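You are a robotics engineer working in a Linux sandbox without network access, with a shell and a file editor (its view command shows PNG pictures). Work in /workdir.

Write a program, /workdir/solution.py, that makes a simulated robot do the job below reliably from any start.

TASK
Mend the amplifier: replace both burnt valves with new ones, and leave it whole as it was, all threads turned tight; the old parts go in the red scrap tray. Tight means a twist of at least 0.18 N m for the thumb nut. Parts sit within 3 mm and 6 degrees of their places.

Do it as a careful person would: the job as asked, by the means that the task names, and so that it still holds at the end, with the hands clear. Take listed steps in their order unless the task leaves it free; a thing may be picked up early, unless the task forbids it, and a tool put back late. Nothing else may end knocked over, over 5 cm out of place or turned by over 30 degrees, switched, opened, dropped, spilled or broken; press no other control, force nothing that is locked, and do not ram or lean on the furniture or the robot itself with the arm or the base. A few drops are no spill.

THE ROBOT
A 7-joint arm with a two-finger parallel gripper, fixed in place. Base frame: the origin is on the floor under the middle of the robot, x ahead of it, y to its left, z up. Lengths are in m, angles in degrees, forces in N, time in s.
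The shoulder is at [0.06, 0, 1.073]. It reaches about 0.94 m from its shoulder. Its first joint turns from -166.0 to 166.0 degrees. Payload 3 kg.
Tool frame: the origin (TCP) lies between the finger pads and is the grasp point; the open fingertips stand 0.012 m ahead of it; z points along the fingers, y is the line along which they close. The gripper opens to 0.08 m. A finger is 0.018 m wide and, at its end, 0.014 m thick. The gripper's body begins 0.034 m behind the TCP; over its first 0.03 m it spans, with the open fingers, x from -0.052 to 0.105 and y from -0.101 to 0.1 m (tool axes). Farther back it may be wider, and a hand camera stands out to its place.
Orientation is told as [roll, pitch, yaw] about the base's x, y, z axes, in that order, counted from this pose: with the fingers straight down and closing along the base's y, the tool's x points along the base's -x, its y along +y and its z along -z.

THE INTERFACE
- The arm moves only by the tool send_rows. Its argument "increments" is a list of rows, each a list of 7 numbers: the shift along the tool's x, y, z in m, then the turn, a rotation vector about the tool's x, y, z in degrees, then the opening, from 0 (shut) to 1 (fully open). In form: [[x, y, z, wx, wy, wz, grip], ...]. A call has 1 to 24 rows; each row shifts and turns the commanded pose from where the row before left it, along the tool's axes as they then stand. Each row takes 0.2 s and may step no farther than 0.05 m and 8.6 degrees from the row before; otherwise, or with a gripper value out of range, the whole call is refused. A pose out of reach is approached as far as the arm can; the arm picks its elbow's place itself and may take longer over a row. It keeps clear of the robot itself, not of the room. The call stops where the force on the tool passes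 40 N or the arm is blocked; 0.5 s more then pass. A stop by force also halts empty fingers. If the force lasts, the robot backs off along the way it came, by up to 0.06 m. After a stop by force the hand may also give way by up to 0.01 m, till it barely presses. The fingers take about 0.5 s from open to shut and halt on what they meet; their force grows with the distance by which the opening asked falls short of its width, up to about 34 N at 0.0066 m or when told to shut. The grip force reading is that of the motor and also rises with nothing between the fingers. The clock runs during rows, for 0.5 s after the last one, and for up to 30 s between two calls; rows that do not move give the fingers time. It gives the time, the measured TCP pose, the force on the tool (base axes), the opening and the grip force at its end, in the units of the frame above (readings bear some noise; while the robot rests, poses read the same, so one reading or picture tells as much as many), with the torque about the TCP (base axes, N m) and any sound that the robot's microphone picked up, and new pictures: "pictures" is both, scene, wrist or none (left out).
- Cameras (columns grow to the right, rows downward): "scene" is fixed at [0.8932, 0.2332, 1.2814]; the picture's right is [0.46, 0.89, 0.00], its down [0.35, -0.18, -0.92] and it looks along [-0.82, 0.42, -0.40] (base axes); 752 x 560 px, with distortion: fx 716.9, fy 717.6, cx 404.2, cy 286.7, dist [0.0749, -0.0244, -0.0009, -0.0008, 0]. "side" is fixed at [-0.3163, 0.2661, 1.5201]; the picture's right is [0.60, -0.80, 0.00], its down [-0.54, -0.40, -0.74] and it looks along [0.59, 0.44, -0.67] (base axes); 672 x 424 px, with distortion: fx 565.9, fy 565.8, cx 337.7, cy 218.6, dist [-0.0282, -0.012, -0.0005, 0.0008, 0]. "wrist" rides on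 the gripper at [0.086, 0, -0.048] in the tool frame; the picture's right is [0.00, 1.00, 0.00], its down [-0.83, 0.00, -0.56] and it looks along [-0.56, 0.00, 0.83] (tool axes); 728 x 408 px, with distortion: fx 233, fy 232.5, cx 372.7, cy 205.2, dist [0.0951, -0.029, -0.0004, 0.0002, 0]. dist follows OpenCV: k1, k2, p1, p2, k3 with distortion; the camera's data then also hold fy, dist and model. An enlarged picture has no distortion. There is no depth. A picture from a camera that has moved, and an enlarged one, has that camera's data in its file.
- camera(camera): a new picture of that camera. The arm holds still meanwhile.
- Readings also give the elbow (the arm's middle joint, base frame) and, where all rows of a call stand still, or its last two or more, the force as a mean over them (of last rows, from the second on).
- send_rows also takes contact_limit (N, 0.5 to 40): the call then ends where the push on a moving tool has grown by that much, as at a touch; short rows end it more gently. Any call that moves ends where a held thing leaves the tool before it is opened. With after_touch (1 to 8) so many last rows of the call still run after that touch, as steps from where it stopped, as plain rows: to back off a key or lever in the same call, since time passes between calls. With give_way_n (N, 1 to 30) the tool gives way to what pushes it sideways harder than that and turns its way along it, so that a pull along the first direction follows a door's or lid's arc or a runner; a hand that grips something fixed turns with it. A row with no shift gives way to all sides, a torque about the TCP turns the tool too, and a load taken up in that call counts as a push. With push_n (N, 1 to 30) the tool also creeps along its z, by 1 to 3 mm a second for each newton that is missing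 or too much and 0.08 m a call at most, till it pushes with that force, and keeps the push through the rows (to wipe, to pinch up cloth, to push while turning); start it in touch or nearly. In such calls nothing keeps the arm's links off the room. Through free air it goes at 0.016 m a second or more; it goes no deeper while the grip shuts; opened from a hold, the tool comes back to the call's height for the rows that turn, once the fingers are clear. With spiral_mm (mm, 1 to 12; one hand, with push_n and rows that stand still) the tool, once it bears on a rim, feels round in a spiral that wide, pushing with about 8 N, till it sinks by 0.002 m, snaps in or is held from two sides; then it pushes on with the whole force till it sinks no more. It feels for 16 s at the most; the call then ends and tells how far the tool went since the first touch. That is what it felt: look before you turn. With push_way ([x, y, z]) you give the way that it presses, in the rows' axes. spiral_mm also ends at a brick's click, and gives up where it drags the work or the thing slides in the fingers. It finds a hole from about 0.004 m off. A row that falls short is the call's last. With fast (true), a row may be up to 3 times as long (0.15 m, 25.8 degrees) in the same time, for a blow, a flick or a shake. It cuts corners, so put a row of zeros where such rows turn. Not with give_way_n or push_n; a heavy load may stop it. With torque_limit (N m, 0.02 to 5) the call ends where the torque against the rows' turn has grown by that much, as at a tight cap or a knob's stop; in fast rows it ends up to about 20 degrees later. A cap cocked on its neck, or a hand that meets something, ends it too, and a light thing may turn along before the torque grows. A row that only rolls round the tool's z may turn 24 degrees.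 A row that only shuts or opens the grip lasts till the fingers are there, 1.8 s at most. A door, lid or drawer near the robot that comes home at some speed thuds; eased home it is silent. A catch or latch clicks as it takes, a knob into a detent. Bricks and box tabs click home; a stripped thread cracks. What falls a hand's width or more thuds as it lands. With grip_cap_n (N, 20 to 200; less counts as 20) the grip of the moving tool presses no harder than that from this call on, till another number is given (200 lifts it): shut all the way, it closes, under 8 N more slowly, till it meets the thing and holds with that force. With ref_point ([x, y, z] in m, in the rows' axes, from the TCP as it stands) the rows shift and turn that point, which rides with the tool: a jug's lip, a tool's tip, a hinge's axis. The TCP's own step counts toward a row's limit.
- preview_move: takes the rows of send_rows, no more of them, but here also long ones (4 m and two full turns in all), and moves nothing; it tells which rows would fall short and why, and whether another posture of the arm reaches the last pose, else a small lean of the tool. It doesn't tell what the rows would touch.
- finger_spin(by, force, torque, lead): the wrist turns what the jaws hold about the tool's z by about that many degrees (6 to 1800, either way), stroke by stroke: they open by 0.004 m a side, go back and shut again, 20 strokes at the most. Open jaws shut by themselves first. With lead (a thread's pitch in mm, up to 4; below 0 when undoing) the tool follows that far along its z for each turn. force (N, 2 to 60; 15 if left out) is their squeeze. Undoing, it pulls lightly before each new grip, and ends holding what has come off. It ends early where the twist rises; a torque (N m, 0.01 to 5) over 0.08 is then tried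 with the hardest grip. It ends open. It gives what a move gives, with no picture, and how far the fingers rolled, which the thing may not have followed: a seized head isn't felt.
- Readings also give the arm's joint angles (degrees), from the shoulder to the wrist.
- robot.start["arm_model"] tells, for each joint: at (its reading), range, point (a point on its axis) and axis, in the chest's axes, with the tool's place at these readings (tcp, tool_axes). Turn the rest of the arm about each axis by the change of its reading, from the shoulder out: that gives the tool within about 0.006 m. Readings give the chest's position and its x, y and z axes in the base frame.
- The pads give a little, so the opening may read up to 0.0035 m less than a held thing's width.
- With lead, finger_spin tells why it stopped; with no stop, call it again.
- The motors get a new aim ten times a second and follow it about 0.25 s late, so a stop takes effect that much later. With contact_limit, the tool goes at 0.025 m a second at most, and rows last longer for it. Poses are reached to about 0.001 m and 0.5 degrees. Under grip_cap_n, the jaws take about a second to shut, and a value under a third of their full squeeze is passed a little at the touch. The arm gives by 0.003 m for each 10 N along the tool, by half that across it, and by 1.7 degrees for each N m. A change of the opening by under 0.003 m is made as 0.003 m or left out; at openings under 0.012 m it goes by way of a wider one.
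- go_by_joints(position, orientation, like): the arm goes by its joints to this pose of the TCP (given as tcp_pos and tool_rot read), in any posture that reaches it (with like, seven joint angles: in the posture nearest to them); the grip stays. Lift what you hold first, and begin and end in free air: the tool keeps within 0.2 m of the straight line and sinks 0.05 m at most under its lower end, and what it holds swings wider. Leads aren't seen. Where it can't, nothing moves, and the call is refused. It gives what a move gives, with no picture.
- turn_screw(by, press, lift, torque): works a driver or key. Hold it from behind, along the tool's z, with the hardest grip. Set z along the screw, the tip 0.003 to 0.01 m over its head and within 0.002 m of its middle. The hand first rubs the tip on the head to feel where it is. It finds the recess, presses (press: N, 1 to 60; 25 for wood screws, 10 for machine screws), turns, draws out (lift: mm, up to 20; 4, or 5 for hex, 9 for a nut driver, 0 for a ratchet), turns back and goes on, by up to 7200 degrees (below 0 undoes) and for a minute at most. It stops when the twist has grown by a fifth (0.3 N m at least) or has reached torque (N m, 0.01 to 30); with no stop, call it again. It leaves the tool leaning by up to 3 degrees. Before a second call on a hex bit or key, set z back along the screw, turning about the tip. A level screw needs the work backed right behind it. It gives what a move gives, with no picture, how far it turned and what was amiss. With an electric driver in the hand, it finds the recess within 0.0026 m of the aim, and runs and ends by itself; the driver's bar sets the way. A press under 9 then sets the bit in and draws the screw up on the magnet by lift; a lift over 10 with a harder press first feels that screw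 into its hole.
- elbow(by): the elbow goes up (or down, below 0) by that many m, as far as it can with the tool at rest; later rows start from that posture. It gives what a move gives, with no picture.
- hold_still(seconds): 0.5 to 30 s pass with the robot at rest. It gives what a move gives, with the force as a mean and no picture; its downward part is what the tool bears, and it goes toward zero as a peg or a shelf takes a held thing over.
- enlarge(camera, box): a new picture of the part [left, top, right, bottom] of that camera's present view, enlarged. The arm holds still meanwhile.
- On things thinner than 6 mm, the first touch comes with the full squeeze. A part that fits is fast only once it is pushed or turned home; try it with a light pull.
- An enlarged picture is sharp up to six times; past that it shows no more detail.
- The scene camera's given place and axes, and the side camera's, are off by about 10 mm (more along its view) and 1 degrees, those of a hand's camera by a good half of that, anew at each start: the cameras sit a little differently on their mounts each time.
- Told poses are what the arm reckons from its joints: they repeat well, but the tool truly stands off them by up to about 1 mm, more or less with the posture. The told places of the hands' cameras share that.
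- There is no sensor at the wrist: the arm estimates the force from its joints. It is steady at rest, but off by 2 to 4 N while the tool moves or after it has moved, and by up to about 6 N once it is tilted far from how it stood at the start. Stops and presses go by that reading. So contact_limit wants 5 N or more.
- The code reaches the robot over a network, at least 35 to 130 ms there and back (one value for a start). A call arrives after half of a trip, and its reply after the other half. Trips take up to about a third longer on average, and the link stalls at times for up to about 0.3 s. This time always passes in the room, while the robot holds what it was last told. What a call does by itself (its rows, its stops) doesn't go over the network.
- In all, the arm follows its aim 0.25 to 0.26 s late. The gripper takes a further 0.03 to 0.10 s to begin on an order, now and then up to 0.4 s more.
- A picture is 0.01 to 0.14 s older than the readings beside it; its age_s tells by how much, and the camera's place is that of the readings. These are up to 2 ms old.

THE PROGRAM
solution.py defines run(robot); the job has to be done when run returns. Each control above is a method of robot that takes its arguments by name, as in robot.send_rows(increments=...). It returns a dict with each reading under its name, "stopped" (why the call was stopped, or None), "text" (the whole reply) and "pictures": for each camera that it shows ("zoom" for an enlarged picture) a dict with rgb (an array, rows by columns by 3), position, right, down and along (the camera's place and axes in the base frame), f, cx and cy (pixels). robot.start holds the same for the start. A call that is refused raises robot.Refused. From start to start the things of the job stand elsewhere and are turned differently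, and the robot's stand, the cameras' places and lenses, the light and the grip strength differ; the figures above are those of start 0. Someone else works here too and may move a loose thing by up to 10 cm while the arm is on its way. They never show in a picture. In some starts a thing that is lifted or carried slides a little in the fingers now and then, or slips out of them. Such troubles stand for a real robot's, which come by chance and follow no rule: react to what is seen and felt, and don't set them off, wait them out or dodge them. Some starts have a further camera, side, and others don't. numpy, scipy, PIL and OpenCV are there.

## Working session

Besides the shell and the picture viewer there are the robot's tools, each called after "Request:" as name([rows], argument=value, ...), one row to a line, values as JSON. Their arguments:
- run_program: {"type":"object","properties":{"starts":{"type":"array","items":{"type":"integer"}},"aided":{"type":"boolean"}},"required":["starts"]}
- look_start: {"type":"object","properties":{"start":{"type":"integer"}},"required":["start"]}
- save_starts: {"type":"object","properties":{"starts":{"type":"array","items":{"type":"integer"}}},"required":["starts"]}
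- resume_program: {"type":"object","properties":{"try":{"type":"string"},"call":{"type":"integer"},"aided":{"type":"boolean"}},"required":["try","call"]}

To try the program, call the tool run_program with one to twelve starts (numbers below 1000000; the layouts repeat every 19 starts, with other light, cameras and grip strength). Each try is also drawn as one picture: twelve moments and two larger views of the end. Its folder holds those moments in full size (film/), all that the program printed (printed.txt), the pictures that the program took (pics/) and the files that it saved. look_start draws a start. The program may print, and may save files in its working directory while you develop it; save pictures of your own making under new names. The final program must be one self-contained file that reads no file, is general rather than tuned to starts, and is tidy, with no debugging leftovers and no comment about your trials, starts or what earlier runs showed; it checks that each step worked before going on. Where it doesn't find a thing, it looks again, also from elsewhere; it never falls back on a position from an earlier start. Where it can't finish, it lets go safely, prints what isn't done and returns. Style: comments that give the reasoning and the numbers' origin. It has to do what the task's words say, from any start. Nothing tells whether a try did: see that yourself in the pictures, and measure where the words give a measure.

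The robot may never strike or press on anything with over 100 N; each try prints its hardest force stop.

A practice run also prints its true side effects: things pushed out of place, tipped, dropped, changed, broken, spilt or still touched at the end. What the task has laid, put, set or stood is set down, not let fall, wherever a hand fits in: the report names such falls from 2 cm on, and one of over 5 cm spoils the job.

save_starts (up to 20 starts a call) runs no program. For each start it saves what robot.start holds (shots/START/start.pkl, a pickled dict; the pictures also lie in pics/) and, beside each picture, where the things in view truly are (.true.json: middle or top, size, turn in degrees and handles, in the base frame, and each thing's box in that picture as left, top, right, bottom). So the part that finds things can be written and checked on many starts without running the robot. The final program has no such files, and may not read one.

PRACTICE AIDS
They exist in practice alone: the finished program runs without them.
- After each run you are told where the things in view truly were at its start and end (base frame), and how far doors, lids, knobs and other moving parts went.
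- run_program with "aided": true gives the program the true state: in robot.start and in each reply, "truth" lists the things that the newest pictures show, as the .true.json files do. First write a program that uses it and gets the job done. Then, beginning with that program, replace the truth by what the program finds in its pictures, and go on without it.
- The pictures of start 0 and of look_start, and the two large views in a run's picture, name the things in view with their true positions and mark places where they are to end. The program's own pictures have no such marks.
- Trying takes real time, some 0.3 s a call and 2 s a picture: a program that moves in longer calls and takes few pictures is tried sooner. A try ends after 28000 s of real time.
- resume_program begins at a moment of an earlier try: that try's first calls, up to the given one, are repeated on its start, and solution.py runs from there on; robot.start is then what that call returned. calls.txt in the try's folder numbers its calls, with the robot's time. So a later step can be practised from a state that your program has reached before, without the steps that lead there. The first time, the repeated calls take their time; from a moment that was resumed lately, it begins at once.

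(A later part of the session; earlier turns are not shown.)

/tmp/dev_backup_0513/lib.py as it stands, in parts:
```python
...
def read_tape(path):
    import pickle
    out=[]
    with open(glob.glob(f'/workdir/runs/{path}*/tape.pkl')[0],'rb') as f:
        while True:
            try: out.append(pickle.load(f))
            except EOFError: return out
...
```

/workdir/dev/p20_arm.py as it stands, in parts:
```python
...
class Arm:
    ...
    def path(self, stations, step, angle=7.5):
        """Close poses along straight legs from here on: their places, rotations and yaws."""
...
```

```bash
cd /workdir/dev; W=230 ./lg 036_start220 150 | grep -v ' lower '| cut -c1-230
```

```text
@151 confirm tray 0.9803 [-0.063,-1.4644,0.1123] -0.004
#152 send_r 24r contact=6.0 t452 [0.1862,0.445,0.7787] [0,40,55] F [-1,3,2] Tz 0.33 o 0.0275 37 q [66,36,4,113,8,70,10] stopped in row 22: TOUCH
@156 examine tray 0.7619 [269.5871,-105.9989,7.4266] 9.5861
@156 scrap 2.2529 [0.78,0.49]
@156 PLAN new 1 4.0377 [-5.0,0.0,40.0] [1.0,0.0,-0.0] 28.6 goal [75.0,-130.4997,15.6762]
@158 confirm new 1 0.8288 [0.0415,0.2376,-0.0508] -0.1629
#164 send_r 24r contact=6.0 t488 [-0.0151,0.5717,0.761] [0,2,-135] F [-1,0,2] Tz 0.31 o 0.027 36 q [71,40,24,118,-37,29,-102] stopped in row 21: TOUCH
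@172 examine new 1 0.8017 [74.9888,-129.6151,15.6722] -89.655
@172 PLAN new 1 5.8286 [-1.8794,0.0,49.684] [0.9397,0.0,-0.342] 28.6 goal [308.9047,51.4211,53.0523]
@175 confirm new 1 0.519 [0.0598,-0.0621,-0.0028] 0.0518
#182 send_r 22r contact=6.0 t534 [0.2888,0.5415,0.8133] [-1,70,-31] F [0,2,3] Tz 0.31 o 0.0273 37 q [75,49,-30,104,87,94,29] stopped in row 21: TOUCH
@189 examine holder 0.9327 [275.132,51.4326,8.0556] 179.9405
@193 examine new 1 0.6741 [309.2548,51.7138,53.0622] -165.0138
@195 mark 0.8452 0.138 132 120 [309.5705,51.8545,24.0666]
@197 mark 0.8208 0.7735 133 120 [308.9284,51.1633,24.018]
@197 PLAN new 1 2.5241 [0.0,0.0,44.0] [0.1228,0.1228,-0.9848] 28.6 goal [-38.0,-0.0,89.0]
@199 confirm new 1 0.6937 [0.3741,-0.0043,-0.0206] 0.0
@205 confirm amp 0.97 [-0.0283,-0.4336,-0.154] -0.0739
#206 send_r 23r contact=6.0 t573 [0.0055,0.7518,0.8425] [0,10,90] F [1,0,1] Tz 0.14 o 0.0275 37 q [96,63,-3,51,4,76,3] stopped in row 22: TOUCH
#213 send_r 1r t578 [0.0053,0.7515,0.8412] [0,10,90] F [2,-9,23] Tz 0.12 o 0.0275 37 q [96,63,-3,51,3,76,3]  heard: snap
@213 pushed 0.014 [0.0053,0.7515,0.8412] [1.6,-8.9,22.6] True
@216 PLAN new 0 4.2947 [-2.0,0.0,40.0] [1.0,0.0,-0.0] 28.6 goal [75.0,-130.4997,15.6762]
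@218 confirm new 0 0.5792 [0.1089,-0.5432,-0.0366] 0.1026
#224 send_r 24r contact=6.0 t610 [-0.016,0.5706,0.7552] [0,-2,45] F [1,-1,2] Tz 0.22 o 0.027 37 q [106,37,-8,120,8,22,48] stopped in row 22: TOUCH
@232 examine new 0 0.6992 [74.2888,-131.3187,15.5273] -89.8469
@232 PLAN new 0 5.8823 [-1.8794,0.0,49.684] [0.9397,0.0,-0.342] 28.6 goal [309.1366,51.398,53.0521]
@235 confirm new 0 0.4599 [-0.0764,0.0957,-0.0131] -0.0383
#242 send_r 23r contact=6.0 t657 [0.2897,0.5415,0.8125] [0,70,-30] F [0,0,2] Tz 0.12 o 0.0273 37 q [75,49,-29,104,86,94,29] stopped in row 23: TOUCH
@249 examine holder 0.9278 [275.1241,51.6329,8.0196] 179.9704
@253 examine new 0 0.6366 [310.4814,52.8419,53.0649] -165.0595
@255 mark 0.7875 1.1059 77 120 [309.8463,52.8636,24.0429]
@255 PLAN new 0 2.7501 [0.0,0.0,44.0] [-0.1228,-0.1228,-0.9848] 28.6 goal [38.0,0.0,89.0]
@257 confirm new 0 0.6549 [-0.1443,-0.2289,-0.045] -0.0
@263 confirm amp 0.8607 [0.5908,-0.4275,0.2976] -0.0968
#264 send_r 23r contact=6.0 t691 [0.0586,0.6986,0.8452] [0,-10,90] F [0,1,1] Tz 0.23 o 0.0273 37 q [95,39,-6,100,6,31,-4] stopped in row 21: TOUCH
#270 send_r 1r t696 [0.0587,0.6985,0.8437] [0,-10,90] F [2,-13,20] Tz 0.34 o 0.0275 37 q [95,39,-5,100,6,31,-4]  heard: snap
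@270 pushed 0.012 [0.0587,0.6985,0.8437] [1.7,-12.9,20.1] True
@273 PLAN bar 0.7963 [0.0,0.0,13.8] [0.0,0.0,-1.0] 32.0 goal [0.0,0.0,138.0]
@275 confirm bar 0.9897 [0.163,0.3169,0.0649] -0.0066
@281 confirm amp 0.7586 [0.1621,-0.6463,-0.0032] -0.0025
#282 send_r 23r contact=6.0 t718 [0.0315,0.7255,0.9026] [0,0,135] F [1,0,2] Tz 0.21 o 0.0307 37 q [90,42,4,82,-3,57,-41] stopped in row 15: TOUCH
#284 send_r 15r contact=6.0 t722 [0.0322,0.7244,0.8829] [0,0,135] F [0,1,2] Tz 0.14 o 0.0307 37 q [89,43,4,83,-3,54,-41] stopped in row 14: TOUCH
@290 amp again 0.9721 [-0.1777,-0.7497,-0.1969] [0.0009,-0.0002,-0.0295]
@294 examine bar 0.9691 [-0.2267,0.1397,137.5814] -0.1342
@294 PLAN nut 0.38 [0.0,0.0,14.8] [0.0,0.0,-1.0] 26.0 goal [0.0,0.0,146.0]
@296 confirm nut 0.9894 [1.5234,0.5114,-0.1207] 0.0
@302 confirm bar 0.9628 [-0.013,-0.0017,-0.1709] 0.0237
#303 send_r 20r contact=6.0 t751 [0.0314,0.7246,0.8978] [0,0,135] F [1,-1,0] Tz 0.26 o 0.0235 37 q [88,42,5,82,-4,56,-41] stopped in row 19: TOUCH
#304 finger force=20 by=1800 torque=0.3 lead=0.8 t813 [0.0318,0.7242,0.8936] [0,0,-26] F [0,0,1] Tz 0.14 o 0.0377 0 q [92,42,0,82,0,56,118]  fingers rolled: 1060.0 strokes: 7
@304 spin 1.9283
#305 finger force=20 by=1800 torque=0.3 lead=0.8 t873 [0.0318,0.7242,0.8901] [0,1,-17] F [0,0,-1] Tz 0.18 o 0.0377 0 q [88,42,5,83,-4,54,111]  fingers rolled: 890.0 strokes: 6
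@305 spin -1.5703
#306 finger force=20 by=643.379 torque=0.3 lead=0.8 t902 [0.0313,0.7243,0.8898] [0,0,163] F [0,0,1] Tz 0.23 o 0.0238 17 q [66,49,36,82,-31,59,-55] it has come off its thread and is still held heard: pop fingers rolled: 180.0 strok
@306 spin -1.8706
@308 top None
@308 MISHAP nut: it has not come down tight on the bar
@313 amp again 0.9682 [-0.6658,-0.2051,0.3166] [-0.0028,-0.0007,0.0262]
@317 examine nut 0.9439 [-0.4463,-0.5639,146.3552] -0.0
@317 PLAN nut 0.0003 [0.0,0.0,14.8] [0.0,0.0,-1.0] 26.0 goal [-0.4463,-0.5639,146.3552]
@319 confirm nut 0.9375 [0.3993,-0.6413,-0.0805] -0.0
#322 finger force=20 by=-1800 torque=1.0 lead=-0.8 t987 [0.0309,0.7249,0.8959] [1,0,-55] F [0,-1,0] Tz 0.11 o 0.0403 0 q [57,56,52,80,-46,66,-190]  fingers rolled: -890.0 strokes: 6
@322 spin 4.2294
#325 finger force=20 by=-1800 torque=1.0 lead=-0.8 t1062 [0.0315,0.7239,0.8989] [1,1,-55] F [0,0,0] Tz 0.3 o 0.0397 0 q [56,55,52,81,-46,65,-190]  fingers rolled: -900.0 strokes: 6
@325 spin 7.2305
#328 finger force=20 by=-1800 torque=1.0 lead=-0.8 t1109 [0.0309,0.724,0.9033] [0,1,-55] F [0,0,-2] Tz 0.11 o 0.0238 18 q [56,55,52,81,-45,65,-190] it has come off its thread and is still held fingers rolled: -540.0 strokes: 4
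@328 spin 11.6314
#335 send_r 24r contact=6.0 t1126 [-0.0815,0.6753,0.7547] [0,0,45] F [0,0,2] Tz 0.27 o 0.0235 36 q [94,51,10,90,-12,39,64] stopped in row 21: TOUCH
@341 examine nut 0.9898 [-45.5081,-115.2401,7.9095] 45.0142
@341 PLAN nut 0.4125 [0.0,0.0,14.8] [0.0,0.0,-1.0] 26.0 goal [0.0,0.0,146.0]
@343 confirm nut 1.0 [0.325,0.4836,-0.0822] -0.0
@349 confirm bar 0.9906 [-1.1943,-0.2266,-0.2794] 0.2937
#350 send_r 20r contact=6.0 t1152 [0.0318,0.7249,0.9016] [0,0,136] F [-1,0,-1] Tz 0.02 o 0.0235 37 q [73,45,26,81,-22,59,-32] stopped in row 17: TOUCH
#352 send_r 9r contact=6.0 t1155 [0.0316,0.7242,0.8966] [0,0,135] F [0,0,2] Tz 0.23 o 0.0235 37 q [73,46,26,82,-22,58,-32] stopped in row 8: TOUCH
#353 finger force=20 by=1800 torque=0.3 lead=0.8 t1216 [0.0318,0.7239,0.8921] [0,-1,-16] F [0,1,1] Tz 0.26 o 0.0377 0 q [89,42,4,82,-4,55,111]  fingers rolled: 1050.0 strokes: 7
@353 spin 0.4296
#354 finger force=20 by=1543.308 torque=0.3 lead=0.8 t1296 [0.0318,0.724,0.8897] [0,0,68] F [0,1,0] Tz 0.17 o 0.0377 0 q [77,44,20,82,-16,56,32]  fingers rolled: 871.0 strokes: 8
@354 spin -1.9714
#355 finger force=20 by=462.882 torque=0.3 lead=0.8 t1323 [0.0316,0.7242,0.8894] [0,0,64] F [0,0,0] Tz 0.19 o 0.0371 0 q [78,44,19,82,-17,56,37] the twist at the wrist rose to the torque asked for fingers rolled: 226.0 strokes: 4
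@355 spin -2.2711
@363 twists 0.1767 [0.0,0.22,0.23,0.39,0.35]
#368 send_r 13r contact=6.0 t1338 [0.0325,0.7249,0.9043] [0,0,92] F [0,0,2] Tz 0.19 o 0.0 29 q [74,44,24,81,-20,59,10] stopped in row 10: TOUCH
#370 send_r 10r contact=6.0 t1341 [0.0318,0.7245,0.9043] [0,0,92] F [1,-1,1] Tz 0.27 o 0.0 29 q [74,44,24,82,-20,58,10] stopped in row 6: TOUCH
@371 top 0.4283
@373 examine tray 0.7529 [269.8669,-106.005,7.3387] 9.5938
@373 scrap 2.2714 [0.81,0.56]
@373 DONE
```

```bash
cd /workdir/dev; W=250 ./lg 036_start210 245 | grep -E 'finger|spin|twists|top|MISHAP|free|spiral|40 N|force' | cut -c1-250; echo;  W=250 ./lg 036_start216 170 | grep -E 'finger|spin|twists|top|MISHAP|free|spiral|40 N|force' | cut -c1-250
```

```text
#259 send_r 20r contact=6.0 t715 [0.5611,0.4782,0.8978] [0,0,135] F [0,0,0] Tz -0.13 o 0.0236 37 q [36,37,10,92,-7,52,-87] stopped in row 19: TOUCH
#260 finger force=20 by=1800 torque=0.3 lead=0.8 t778 [0.5611,0.4781,0.8928] [0,1,-76] F [-1,0,-2] Tz 0.03 o 0.0378 0 q [52,37,-10,93,9,51,114]  fingers rolled: 1110.0 strokes: 7
@260 spin -0.4723
#261 finger force=20 by=1137.479 torque=0.3 lead=0.8 t833 [0.5612,0.4772,0.8906] [0,1,-76] F [-1,1,0] Tz 0.03 o 0.0329 0 q [50,37,-8,93,8,50,115] the force on the tool passed its limit at 40 N (the readings are from after the stop) fingers rolled: 65
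@261 spin -2.6708
@263 top None
@263 MISHAP nut: it has not come down tight on the bar
#277 finger force=20 by=-1800 torque=1.0 lead=-0.8 t918 [0.5609,0.4784,0.8988] [1,0,-100] F [-1,0,-1] Tz 0.03 o 0.0404 0 q [7,47,47,91,-39,59,-195]  fingers rolled: -860.0 strokes: 6
@277 spin 5.5262
#280 finger force=20 by=-1800 torque=1.0 lead=-0.8 t992 [0.5609,0.4786,0.9006] [1,0,-99] F [-2,-2,-1] Tz 0.03 o 0.0398 0 q [7,47,47,91,-39,59,-195]  fingers rolled: -900.0 strokes: 6
@280 spin 7.3266
#283 finger force=20 by=-1800 torque=1.0 lead=-0.8 t1012 [0.5607,0.4785,0.9034] [1,0,-99] F [0,0,-2] Tz -0.09 o 0.0238 18 q [6,47,47,91,-39,59,-196] it has come off its thread and is still held fingers rolled: -180.0 strokes: 2
@283 spin 10.1275
#290 send_r 24r contact=6.0 t1028 [0.4474,0.429,0.7546] [0,0,44] F [2,0,0] Tz -0.17 o 0.0236 36 q [35,38,11,118,-16,26,14] stopped in row 22: TOUCH
#305 send_r 20r contact=6.0 t1054 [0.5608,0.4785,0.8984] [0,0,136] F [0,0,0] Tz -0.03 o 0.0236 37 q [21,40,27,92,-22,54,-80] stopped in row 19: TOUCH
#306 finger force=20 by=1800 torque=0.3 lead=0.8 t1116 [0.5614,0.4778,0.894] [-1,0,-75] F [0,-1,-1] Tz 0.12 o 0.0378 0 q [50,37,-7,92,6,52,115]  fingers rolled: 1110.0 strokes: 7
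@306 spin 0.7266
#307 finger force=20 by=1676.962 torque=0.3 lead=0.8 t1175 [0.5613,0.4772,0.8907] [0,1,-75] F [-1,-1,-1] Tz 0.01 o 0.0378 0 q [49,37,-7,93,6,50,115]  fingers rolled: 900.0 strokes: 6
@307 spin -2.5733
@309 top None
@309 MISHAP nut: it has not come down tight on the bar
#323 finger force=20 by=-1800 torque=1.0 lead=-0.8 t1259 [0.5608,0.4782,0.8984] [1,0,-100] F [-1,-1,0] Tz -0.06 o 0.04 0 q [6,47,47,91,-40,59,-195]  fingers rolled: -860.0 strokes: 6
@323 spin 5.1269
#326 finger force=20 by=-1800 torque=1.0 lead=-0.8 t1333 [0.5608,0.4777,0.9012] [0,1,-99] F [0,-1,0] Tz -0.19 o 0.0398 0 q [6,47,48,91,-39,59,-196]  fingers rolled: -900.0 strokes: 6
@326 spin 7.9265
#329 finger force=20 by=-1800 torque=1.0 lead=-0.8 t1404 [0.5604,0.4776,0.9007] [-1,1,-158] F [-1,0,0] Tz 0.07 o 0.0375 0 q [12,43,39,93,-31,55,-141]  fingers rolled: -661.0 strokes: 6
@329 spin 7.4286
@333 free? 3.8 [-1.0,-0.4,-1.8]
#341 send_r 24r contact=6.0 t1424 [0.447,0.4288,0.7552] [0,0,45] F [-1,1,1] Tz -0.03 o 0.0244 37 q [35,38,12,118,-16,26,14] stopped in row 22: TOUCH
#356 send_r 21r contact=6.0 t1450 [0.5604,0.4786,0.8982] [0,0,135] F [-1,0,0] Tz -0.04 o 0.0236 37 q [21,40,28,92,-22,54,-79] stopped in row 19: TOUCH
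#357 finger force=20 by=1800 torque=0.3 lead=0.8 t1513 [0.5609,0.4774,0.8932] [0,1,-76] F [0,1,-1] Tz 0.05 o 0.0378 0 q [50,37,-7,93,7,51,115]  fingers rolled: 1110.0 strokes: 7
@357 spin -0.0727
#358 finger force=20 by=1317.276 torque=0.3 lead=0.8 t1580 [0.5613,0.4778,0.8913] [-1,1,-78] F [0,0,0] Tz -0.08 o 0.037 0 q [49,37,-7,92,6,51,117]  fingers rolled: 660.0 strokes: 7
@358 spin -1.9728
#359 finger force=20 by=462.235 torque=0.3 lead=0.8 t1603 [0.561,0.4781,0.8909] [1,0,16] F [0,0,-1] Tz -0.02 o 0.0394 0 q [36,37,9,93,-7,50,32] the twist at the wrist rose to the torque asked for fingers rolled: 78.0 strokes: 3
@359 spin -2.3737
@376 twists -0.02 [0.0,0.09,0.12,0.11,0.15,0.17,0.11,0.0,0.0,0.08,0.09,0.06,-0.02,0.03]
#378 finger force=20 by=371.627 torque=0.3 lead=0.8 t1657 [0.5617,0.4771,0.8906] [0,0,-34] F [1,-1,0] Tz -0.14 o 0.0376 0 q [47,37,-4,93,4,50,75] the twist at the wrist rose to the torque asked for fingers rolled: 359.0 strokes: 4
@378 spin -2.6746
@384 twists -0.1433 [0.0,0.51,0.46]
#389 send_r 13r contact=6.0 t1672 [0.5602,0.4787,0.9054] [0,0,44] F [-1,-2,0] Tz -0.04 o 0.0 28 q [36,36,9,92,-6,53,4] stopped in row 9: TOUCH
#391 send_r 9r contact=6.0 t1674 [0.561,0.4786,0.9057] [0,0,43] F [-1,-1,-2] Tz 0.03 o 0.0 28 q [36,36,9,92,-7,53,4] stopped in row 6: TOUCH
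@392 top 0.2253

@173 MISHAP amp: it does not seem to be where it was
#180 send_r 24r contact=6.0 t509 [0.1166,0.462,0.754] [0,0,135] F [0,0,2] Tz -0.17 o 0.0307 41 q [64,28,14,140,-26,14,-33] stopped in row 21: TOUCH
#195 send_r 23r contact=6.0 t534 [0.3148,0.5132,0.8841] [0,0,135] F [0,0,1] Tz -0.03 o 0.0307 41 q [45,21,19,122,-10,39,-64] stopped in row 22: TOUCH
#214 send_r 20r contact=6.0 t562 [0.3152,0.5124,0.904] [0,0,135] F [1,1,2] Tz -0.02 o 0.0235 41 q [47,18,17,122,-8,40,-66] stopped in row 17: TOUCH
#216 send_r 9r contact=6.0 t565 [0.3148,0.5122,0.9043] [0,0,135] F [-1,0,2] Tz -0.09 o 0.0235 41 q [47,18,17,122,-8,41,-66] stopped in row 5: TOUCH
@217 spiral [-0.9582,1.1227,-1.1656]
#218 finger force=20 by=1800 torque=0.3 lead=0.8 t634 [0.3148,0.5125,0.8931] [0,0,-76] F [2,-1,1] Tz -0.17 o 0.0378 0 q [112,28,-49,121,31,44,119]  fingers rolled: 1110.0 strokes: 7
@218 spin -0.2655
#219 finger force=20 by=1230.524 torque=0.3 lead=0.8 t700 [0.3145,0.5126,0.8904] [0,1,-66] F [2,-1,0] Tz -0.06 o 0.0578 0 q [90,21,-27,122,16,40,118]  fingers rolled: 890.0 strokes: 6
@219 spin -2.9646
@221 top None
@221 MISHAP nut: it has not come down tight on the bar
#235 finger force=20 by=-1800 torque=1.0 lead=-0.8 t783 [0.3147,0.5126,0.8979] [0,0,-105] F [1,-1,1] Tz -0.08 o 0.0394 0 q [22,24,43,122,-25,43,-174]  fingers rolled: -840.0 strokes: 6
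@235 spin 4.535
#238 finger force=20 by=-1800 torque=1.0 lead=-0.8 t857 [0.3144,0.5122,0.8992] [1,0,-75] F [2,0,0] Tz 0.05 o 0.0394 0 q [7,33,59,121,-40,48,-194]  fingers rolled: -930.0 strokes: 6
@238 spin 5.8367
#241 finger force=20 by=-1800 torque=1.0 lead=-0.8 t889 [0.3142,0.512,0.905] [1,0,-75] F [2,0,-1] Tz 0.12 o 0.0254 19 q [5,34,62,120,-41,49,-194] it has come off its thread and is still held fingers rolled: -360.0 strokes: 3
@241 spin 11.6367
#248 send_r 24r contact=6.0 t906 [0.2024,0.4621,0.756] [0,0,45] F [1,-1,2] Tz -0.17 o 0.0251 40 q [49,30,19,136,-31,18,51] stopped in row 22: TOUCH
#263 send_r 20r contact=6.0 t934 [0.314,0.5129,0.8985] [0,0,135] F [0,0,0] Tz -0.01 o 0.0253 41 q [28,22,36,122,-20,42,-58] stopped in row 19: TOUCH
#264 finger force=20 by=1800 torque=0.3 lead=0.8 t996 [0.3144,0.5123,0.8966] [1,0,-35] F [1,1,0] Tz -0.05 o 0.0403 0 q [53,18,11,123,-5,38,102]  fingers rolled: 1070.0 strokes: 7
@264 spin 3.2359
#265 finger force=20 by=1800 torque=0.3 lead=0.8 t1056 [0.3144,0.5125,0.8941] [1,0,-35] F [1,0,1] Tz -0.09 o 0.0397 0 q [54,18,10,123,-6,38,103]  fingers rolled: 900.0 strokes: 6
@265 spin 0.7353
#266 finger force=20 by=1680.879 torque=0.3 lead=0.8 t1089 [0.3148,0.5114,0.8938] [0,0,129] F [0,-1,0] Tz -0.1 o 0.037 0 q [28,23,36,122,-20,41,-52] the twist at the wrist rose to the torque asked for fingers rolled: 248.0 strokes: 4
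@266 spin 0.4346
@272 twists -0.1 [0.0,0.46,0.67]
#277 send_r 12r contact=6.0 t1103 [0.315,0.5122,0.9053] [0,0,64] F [2,0,2] Tz 0.07 o 0.0 31 q [36,19,28,122,-14,42,9] stopped in row 9: TOUCH
#279 send_r 10r contact=6.0 t1106 [0.3143,0.512,0.9057] [0,0,63] F [2,-1,0] Tz -0.05 o 0.0 32 q [36,19,28,122,-13,42,9] stopped in row 6: TOUCH
@280 top 0.1344
```

```bash
cd /workdir/dev; cat > t71.py <<'E'
from lib import *
import os
for d in sorted(glob.glob('/workdir/runs/0[23][4-9]_*')):
    run=os.path.basename(d)
    if not os.path.exists(d+'/tape.pkl') or run[:3] in('025','026','027','028','029'): continue
    tape=read_tape(run); out=[]; last=None
    for n,(name,k,r) in enumerate(tape):
        if name=='finger_spin' and k['by']*float(sys.argv[1])>0:
            out.append(f"{1000*last['tcp_pos'][2]-890:.1f}>{1000*r['tcp_pos'][2]-890:.1f}({r['fingers rolled']:.0f}/{r['strokes']} x{1000*(last['tcp_pos'][2]-r['tcp_pos'][2])-r['fingers rolled']/450:+.1f} F{last['wrist_force'][2]:.0f},{r['wrist_force'][2]:.0f}){'T' if 'twist' in (r['stopped'] or '') else '!' if r['stopped'] else ''}")
        if 'tcp_pos' in r: last=r
    print(run[:3],run[9:],' '.join(out))
E
python3 t71.py 1
```

```text
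024 77 7.9>4.7(1110/7 x+0.7 F0,-0) 4.7>2.4(900/6 x+0.3 F-0,1) 2.4>2.7(149/3 x-0.6 F1,-0)T
024 80 9.7>7.6(1110/7 x-0.4 F0,-0) 7.6>4.9(900/6 x+0.7 F-0,-2) 4.9>4.9(184/4 x-0.4 F-2,-1)T
024 81 9.1>6.2(1070/7 x+0.5 F3,0) 6.2>4.2(900/6 x+0.0 F0,0) 4.2>3.8(223/4 x-0.1 F0,1)T
024 82 9.4>6.9(1090/7 x+0.1 F-1,-2) 6.9>6.1(900/6 x-1.2 F-2,-1) 6.1>5.7(183/4 x-0.0 F-1,-1)T
024 84 7.1>4.8(1100/7 x-0.1 F-2,-1) 4.8>2.3(900/6 x+0.5 F-1,-0) 2.3>1.1(371/6 x+0.4 F-0,0)T
024 85 9.3>7.0(1070/7 x-0.1 F2,2) 7.0>4.8(900/6 x+0.2 F2,1) 4.8>4.3(222/4 x+0.0 F1,1)T
024 86 8.9>6.4(1080/7 x+0.1 F1,2) 6.4>3.6(900/6 x+0.8 F2,-0) 3.6>3.3(184/4 x-0.1 F-0,-0)T
024 88 8.5>4.0(1130/7 x+2.0 F2,-0) 4.0>0.7(890/6 x+1.3 F-0,0) 0.7>-0.3(150/3 x+0.7 F0,1)T
024 90 7.9>4.0(1100/7 x+1.5 F1,-0) 4.0>1.5(900/6 x+0.5 F-0,-1) 1.5>1.5(404/5 x-0.9 F-1,0)T
024 94 
034 96 6.4>5.5(1110/7 x-1.6 F-2,-3) 5.5>3.6(900/6 x-0.1 F-3,-2) 3.6>3.3(149/3 x-0.0 F-2,-2)T
035 200 8.3>6.5(1080/7 x-0.6 F1,0) 6.5>5.8(1080/7 x-1.7 F0,1) 5.8>5.7(22/2 x+0.1 F1,-1)T
035 201 
035 202 7.4>6.3(1130/7 x-1.4 F-0,0) 6.3>5.1(890/6 x-0.8 F0,0) 5.1>4.7(184/4 x-0.0 F0,-2)T
035 203 8.3>7.0(1110/7 x-1.2 F1,-0) 7.0>5.7(900/6 x-0.7 F-0,1) 5.7>6.0(307/4 x-1.0 F1,0)T
035 204 7.1>4.8(1110/7 x-0.2 F2,-0) 4.8>1.8(890/6 x+1.0 F-0,0) 1.8>0.6(422/5 x+0.3 F0,0)T
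035 205 8.0>5.3(1070/7 x+0.3 F-1,-1) 5.3>4.2(890/6 x-0.9 F-1,1) 4.2>4.0(224/4 x-0.3 F1,-0)T
035 206 7.5>4.4(1110/7 x+0.6 F0,1) 4.4>3.0(900/6 x-0.6 F1,2) 3.0>2.9(216/4 x-0.4 F2,0)T
035 207 9.5>6.7(1070/7 x+0.4 F2,1) 6.7>4.6(890/6 x+0.1 F1,0) 4.6>3.6(222/4 x+0.5 F0,-0)T
035 208 10.1>11.5(1110/7 x-3.9 F2,2) 11.5>12.9(890/6 x-3.4 F2,1) 12.9>12.8(499/9 x-1.0 F1,2)T
035 209 7.3>3.2(1050/7 x+1.8 F0,-0) 3.2>0.6(900/6 x+0.6 F-0,1) 0.6>-0.3(216/4 x+0.4 F1,1)T
036 210 7.8>2.8(1110/7 x+2.5 F0,-2) 2.8>0.6(652/6 x+0.8 F-2,0)! 8.4>4.0(1110/7 x+1.9 F0,-1) 4.0>0.7(900/6 x+1.3 F-1,-1) 8.2>3.2(1110/7 x+2.5 F0,-1) 3.2>1.3(660/7 x+0.4 F-1,0) 1.3>0.9(78/3 x+0.2 F0,-1)T 1.1>0.6(359/4 x-0.3 F0,-0)T
036 211 8.2>5.8(1090/7 x-0.0 F2,0) 5.8>3.0(900/6 x+0.8 F0,-0) 3.0>3.0(242/4 x-0.5 F-0,2)T
036 212 8.3>6.5(1090/7 x-0.6 F2,1) 6.5>4.9(900/6 x-0.4 F1,0) 4.9>4.4(365/8 x-0.3 F0,1)T
036 213 6.6>4.0(1110/7 x+0.1 F1,0) 4.0>2.7(900/6 x-0.7 F0,1) 2.7>2.5(184/4 x-0.2 F1,0)T
036 214 9.1>6.0(1070/7 x+0.7 F0,0) 6.0>3.8(900/6 x+0.2 F0,-0) 3.8>3.5(184/4 x-0.1 F-0,-1)T
036 215 8.6>6.2(1090/7 x-0.0 F0,-1) 6.2>4.8(900/6 x-0.6 F-1,-1) 4.8>5.0(185/4 x-0.6 F-1,-1)T
036 216 8.2>3.1(1110/7 x+2.6 F1,1) 3.1>0.4(890/6 x+0.7 F1,0) 8.5>6.6(1070/7 x-0.5 F0,-0) 6.6>4.1(900/6 x+0.5 F-0,1) 4.1>3.8(248/4 x-0.3 F1,0)T
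036 217 7.9>4.9(1100/7 x+0.6 F1,1) 4.9>1.4(900/6 x+1.5 F1,2) 1.4>1.2(140/3 x-0.1 F2,1)T
036 218 8.7>6.2(1070/7 x+0.1 F1,-0) 6.2>4.1(900/6 x+0.1 F-0,-1) 4.1>3.3(222/5 x+0.3 F-1,-0)T
036 220 7.8>3.6(1060/7 x+1.8 F0,1) 3.6>0.1(890/6 x+1.5 F1,-1) 0.1>-0.2(180/3 x-0.1 F-1,1)! 6.6>2.1(1050/7 x+2.2 F2,1) 2.1>-0.3(871/8 x+0.5 F1,0) -0.3>-0.6(226/4 x-0.2 F0,0)T
```

```bash
cd /workdir/dev; python3 - <<'E'
from lib import *
t=read_tape('036_start220')
for n in (303,304,306): print(n,t[n][2]['text'][:900],'\n')
E
grep -c . ../runs/036_start220/printed.txt; ls ../runs/036_start220 ../runs/036_start220/film; grep -E '^(30[3-7]) ' ../runs/036_start220/calls.txt
```

```text
303 time: 751.1
tcp_pos: [0.0314, 0.7246, 0.8978]
tool_rot: [0.2, -0.1, 135.1]
wrist_force: [1.1, -0.8, 0.4]
torque: [0.27, 0.14, 0.26]
opening: 0.0235
grasp_force: 37.4
joint angles: [88.3, 42.3, 5.2, 81.9, -3.9, 56.1, -40.8]
elbow: [0.0612, 0.2739, 1.251]
joints allow a turn about the tool's z of: [180.0, -180.0]
chest position: [-0.0, -0.0001, 1.0731]
chest axes: [[1.0, 0.0, 0.0], [0.0, 1.0, 0.0], [0.0, 0.0, 1.0]]
stopped in row 19: the force on the tool changed by as much as was asked; the commanded pose now lies on the row's line, as far along as the tool got 

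304 time: 812.8
tcp_pos: [0.0318, 0.7242, 0.8936]
tool_rot: [-0.1, 0.0, -25.8]
wrist_force: [0.5, -0.1, 0.9]
mean force: [0.56, -0.38, -0.06]
torque: [0.05, 0.06, 0.14]
opening: 0.0377
grasp_force: 0.1
joint angles: [92.2, 42.4, 0.1, 82.2, 0.0, 55.5, 118.0]
elbow: [0.0499, 0.2739, 1.2508]
chest position: [-0.0, -0.0001, 1.0731]
chest axes: [[1.0, 0.0, 0.0], [0.0, 1.0, 0.0], [0.0, 0.0, 1.0]]
fingers rolled: 1060.0
strokes: 7 

306 time: 901.8
tcp_pos: [0.0313, 0.7243, 0.8898]
tool_rot: [-0.5, -0.5, 163.1]
wrist_force: [0.2, -0.5, 0.9]
torque: [0.11, 0.1, 0.23]
opening: 0.0238
grasp_force: 17.3
joint angles: [65.6, 48.9, 35.9, 81.8, -30.8, 58.7, -55.2]
elbow: [0.1329, 0.2771, 1.231]
chest position: [-0.0, -0.0001, 1.0731]
chest axes: [[1.0, 0.0, 0.0], [0.0, 1.0, 0.0], [0.0, 0.0, 1.0]]
heard: pop
fingers rolled: 180.0
strokes: 3
stopped: it has come off its thread and is still held 

2
../runs/036_start220:
calls.txt
film
film.png
log.txt
pics
printed.txt
solution.py
tape.pkl

../runs/036_start220/film:
00_0s.png
01_27s.png
02_60s.png
03_86s.png
04_112s.png
05_145s.png
06_368s.png
07_472s.png
08_605s.png
09_751s.png
10_1062s.png
11_1345s.png
303 751.1 s send_rows
304 812.8 s finger_spin
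305 872.6 s finger_spin
306 901.8 s finger_spin
307 903.2 s send_rows
```

```bash
cd /workdir/dev; python3 t71.py -1 | grep -v '^024' | cut -c1-150; grep -h 'heard: pop' ../runs/0[23]*/log.txt | grep -v 'send_r 4r' | cut -c1-200; W=200 ./lg 036_start216 165 182 | cut -c1-150; grep -E 'examine holder|PLAN holder|spiral' ../runs/036_start212/log.txt
```

```text
034 96 2.7>5.2(-840/6 x-0.6 F2,-2) 4.9>8.1(-900/6 x-1.2 F-2,-2) 6.6>12.3(-540/4 x-4.5 F-1,-3)!
035 200 2.2>3.4(-870/6 x+0.7 F2,-0) 4.5>6.9(-900/6 x-0.4 F1,-0) 6.0>12.0(-540/4 x-4.8 F0,0)!
035 201 2.7>5.6(-890/6 x-0.9 F0,0) 4.3>6.4(-900/6 x-0.1 F0,-1) 6.4>12.0(-661/6 x-4.1 F-1,-2)!
035 202 3.1>5.0(-850/6 x-0.0 F-1,-0) 5.0>8.6(-900/6 x-1.6 F-0,1) 7.2>13.5(-540/4 x-5.1 F-1,-1)!
035 203 2.3>5.8(-870/6 x-1.6 F2,1) 4.5>8.8(-900/6 x-2.3 F1,-1) 6.1>14.0(-540/4 x-6.7 F-1,-1)!
035 204 1.9>4.3(-850/6 x-0.5 F1,-0) 4.3>7.3(-900/6 x-1.0 F-0,1) 6.3>13.0(-540/4 x-5.5 F1,-3)!
035 205 3.1>5.4(-870/6 x-0.4 F0,-1) 5.4>8.3(-910/6 x-0.9 F-1,-1) 7.3>10.7(-720/5 x-1.8 F-0,0)
035 206 3.2>6.0(-860/6 x-0.9 F2,-0) 4.9>8.8(-890/6 x-1.9 F0,0) 7.2>15.0(-550/4 x-6.6 F0,0)!
035 207 2.6>4.3(-880/6 x+0.3 F0,1) 4.3>6.9(-900/6 x-0.6 F1,1) 6.9>14.2(-540/4 x-6.1 F1,-3)!
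035 208 4.4>5.7(-840/6 x+0.6 F2,2) 6.6>7.2(-900/6 x+1.4 F1,1) 8.1>14.2(-540/4 x-4.9 F1,0)!
035 209 2.0>6.9(-840/6 x-3.0 F0,0) 4.4>8.6(-910/6 x-2.2 F1,-1) 5.9>10.3(-606/6 x-3.1 F0,2)!
036 210 3.6>7.7(-840/6 x-2.2 F-0,-0) 5.3>10.4(-900/6 x-3.1 F-1,-1) 7.9>18.2(-900/6 x-8.3 F-1,-1)! 4.0>8.8(-860/6 x-2.9 F-1,-1) 5.7>10.6(-900/6 x-2.9 F
036 211 2.4>5.5(-840/6 x-1.2 F1,-2) 4.4>7.3(-900/6 x-0.9 F-2,1) 6.4>13.3(-540/4 x-5.7 F1,-1)!
036 212 3.1>5.5(-860/6 x-0.5 F2,0) 5.4>8.0(-900/6 x-0.6 F0,-0) 7.1>13.5(-540/4 x-5.2 F0,-0)!
036 213 1.4>2.9(-840/6 x+0.4 F1,-1) 2.9>5.2(-910/6 x-0.3 F-1,-0) 5.2>11.5(-540/4 x-5.1 F-1,-1)!
036 214 4.5>5.9(-890/6 x+0.6 F0,-2) 6.9>10.6(-900/6 x-1.7 F-1,-0) 8.7>14.3(-540/4 x-4.4 F0,-2)!
036 215 3.1>5.7(-880/6 x-0.6 F-0,-1) 4.7>8.1(-900/6 x-1.4 F-1,-1) 7.2>12.8(-540/4 x-4.4 F-2,-2)!
036 216 2.8>6.9(-870/6 x-2.2 F1,0) 4.9>8.1(-900/6 x-1.2 F0,-0) 7.0>13.3(-540/4 x-5.1 F1,-1)! 5.0>7.9(-840/6 x-1.0 F-0,1) 6.7>9.2(-930/6 x-0.4 F0,0) 9.
036 217 4.3>6.0(-850/6 x+0.2 F1,-0) 5.9>9.9(-900/6 x-2.0 F0,1) 8.7>16.7(-720/5 x-6.4 F2,0)!
036 218 1.4>3.5(-890/6 x-0.1 F1,-1) 3.5>6.0(-900/6 x-0.5 F-0,-1) 6.0>11.8(-540/4 x-4.6 F-1,-1)!
036 220 1.9>5.6(-880/6 x-1.7 F4,-0) 4.1>9.6(-910/6 x-3.5 F0,0) 5.7>12.6(-540/4 x-5.7 F1,-2)! 1.8>5.9(-890/6 x-2.1 F2,0) 3.7>8.9(-900/6 x-3.2 F0,0) 5.3
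#94 send_r 1r grip_ca=40.0 t346 [0.5883, 0.4506, 0.8516] [0, -20, 90] F [1, 1, -1] Tz 0.02 o 0.0274 44 q [18, 40, 23, 103, 5, 28, -60]  heard: pop
#89 send_r 1r grip_ca=40.0 t325 [0.1294, 0.628, 0.8527] [0, -20, 135] F [2, 1, 0] Tz 0.12 o 0.0282 39 q [69, 30, 14, 117, 23, 25, -75]  heard: pop
#111 send_r 1r grip_ca=40.0 t346 [0.6855, 0.3039, 0.8539] [0, -20, 75] F [1, 0, 2] Tz 0.08 o 0.0273 38 q [13, 38, 12, 103, 18, 29, -68]  heard: pop
#107 send_r 1r grip_ca=40.0 t366 [0.5894, 0.45, 0.8519] [0, -30, 90] F [-2, -1, 2] Tz -0.06 o 0.0273 42 q [5, 43, 35, 107, 7, 20, -67]  heard: pop
#98 send_r 1r grip_ca=40.0 t360 [0.271, 0.5569, 0.8438] [0, -30, 90] F [1, 1, -2] Tz 0.1 o 0.0274 38 q [47, 29, 29, 128, 56, -4, -78]  heard: pop
#87 send_r 1r grip_ca=40.0 t342 [0.6844, 0.378, 0.8443] [0, 40, 135] F [1, -2, 2] Tz 0.11 o 0.0274 34 q [51, 49, -16, 85, -38, 50, -69]  heard: pop
#100 send_r 1r grip_ca=40.0 t364 [0.4648, 0.5739, 0.8432] [0, -30, 0] F [-2, 1, 0] Tz 0.04 o 0.0274 39 q [63, 40, -7, 100, -43, 32, 94]  heard: pop
#101 send_r 1r grip_ca=40.0 t370 [0.6844, 0.3016, 0.8441] [0, -20, 105] F [0, 0, 0] Tz 0.31 o 0.0276 34 q [12, 42, 13, 95, 17, 43, -96]  heard: pop
#92 send_r 1r grip_ca=40.0 t371 [0.0055, 0.752, 0.8437] [0, 40, -180] F [2, -1, 1] Tz -0.15 o 0.0275 39 q [107, 62, -8, 58, -33, 73, -63]  heard: pop
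#88 send_r 1r grip_ca=40.0 t347 [0.4648, 0.5748, 0.8426] [0, -30, 0] F [0, 0, 2] Tz 0.48 o 0.0272 43 q [62, 40, -5, 100, -45, 32, 96]  heard: pop
#90 send_r 1r grip_ca=40.0 t351 [0.2169, 0.5394, 0.8437] [0, 40, 180] F [-2, 2, 2] Tz -0.1 o 0.0274 43 q [54, 28, 30, 122, -74, 56, -42]  heard: pop
#104 send_r 1r grip_ca=40.0 t368 [0.484, 0.4148, 0.845] [1, -20, 150] F [-3, -4, 1] Tz -0.13 o 0.0274 40 q [11, 34, 31, 112, 2, 46, -113]  heard: pop
#89 send_r 1r grip_ca=40.0 t339 [0.0761, 0.6817, 0.8449] [0, 40, -180] F [0, -2, 2] Tz 0.04 o 0.0274 38 q [83, 46, 19, 88, -59, 69, -50]  heard: pop
#147 send_r 1r grip_ca=40.0 t440 [0.059, 0.6975, 0.8432] [0, -20, 150] F [0, -2, 3] Tz 0.33 o 0.0275 37 q [66, 42, 24, 100, 4, 33, -70]  heard: pop
#306 finger force=20 by=643.379 torque=0.3 lead=0.8 t902 [0.0313, 0.7243, 0.8898] [0, 0, 163] F [0, 0, 1] Tz 0.23 o 0.0238 17 q [66, 49, 36, 82, -31, 59, -55] it has come off its thread and is still h
@165 PLAN bar 1.018 [0.0,0.0,13.8] [0.0,0.0,-1.0] 32.0 goal [0.0,0.0,138.0]
@167 confirm bar 0.9968 [-0.2558,0.3735,0.0831] -0.0762
@168 lower [0.0625,0.8838,-0.4885]
@173 confirm amp 0.5394 [1.8996,-1.6873,-0.0046] 0.0685
@173 MISHAP amp: it does not seem to be where it was
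@177 amp again 0.8798 [1.1513,-0.176,0.0219] [0.0003,-0.0003,-0.0861]
#180 send_r 24r contact=6.0 t509 [0.1166,0.462,0.754] [0,0,135] F [0,0,2] Tz -0.17 o 0.0307 41 q [64,28,14,140,-26,14,-33] stopped in row 21: TOUCH
@180 lower [0.0014,0.0931,-0.3656]
examine holder 0.9943 [259.325, 59.8053, 8.3614] 3.9958
examine holder 0.9686 [258.9566, 59.5958, 7.9758] 3.9645
#164 send_r 3r push_n=8 push_wa=[-0.342, -0.003, 0.94] spiral_=4 t493 [0.4302, 0.4699, 0.8463] [0, 20, 91] F [1, -1, 2] Tz 0.18 o 0.0274 40 q [29, 39, 30, 101, -32, 66, -16] stopped in row 3: it sank and bears again, or is held from two sides the tool went since the first touch: [-0.0001, 0.0007, -0.012]
spiral [0.2091, 1.4092, 1.9187]
PLAN holder 10.6874 [-55.0, 0.0, 19.0] [0.0, 0.0, -1.0] 56.0 goal [90.0009, -174.9994, 8.0196]
examine holder 0.9194 [90.1138, -175.0365, 7.8571] 3.8604
examine holder 0.8949 [90.2876, -174.5561, 8.0211] 3.6453
PLAN holder 2.3054 [0.0, 0.0, 19.0] [0.0, 0.0, -1.0] 56.0 goal [258.9486, 42.6252, 7.9758]
examine holder 0.9324 [259.5839, 42.6002, 7.8601] 4.1813
```

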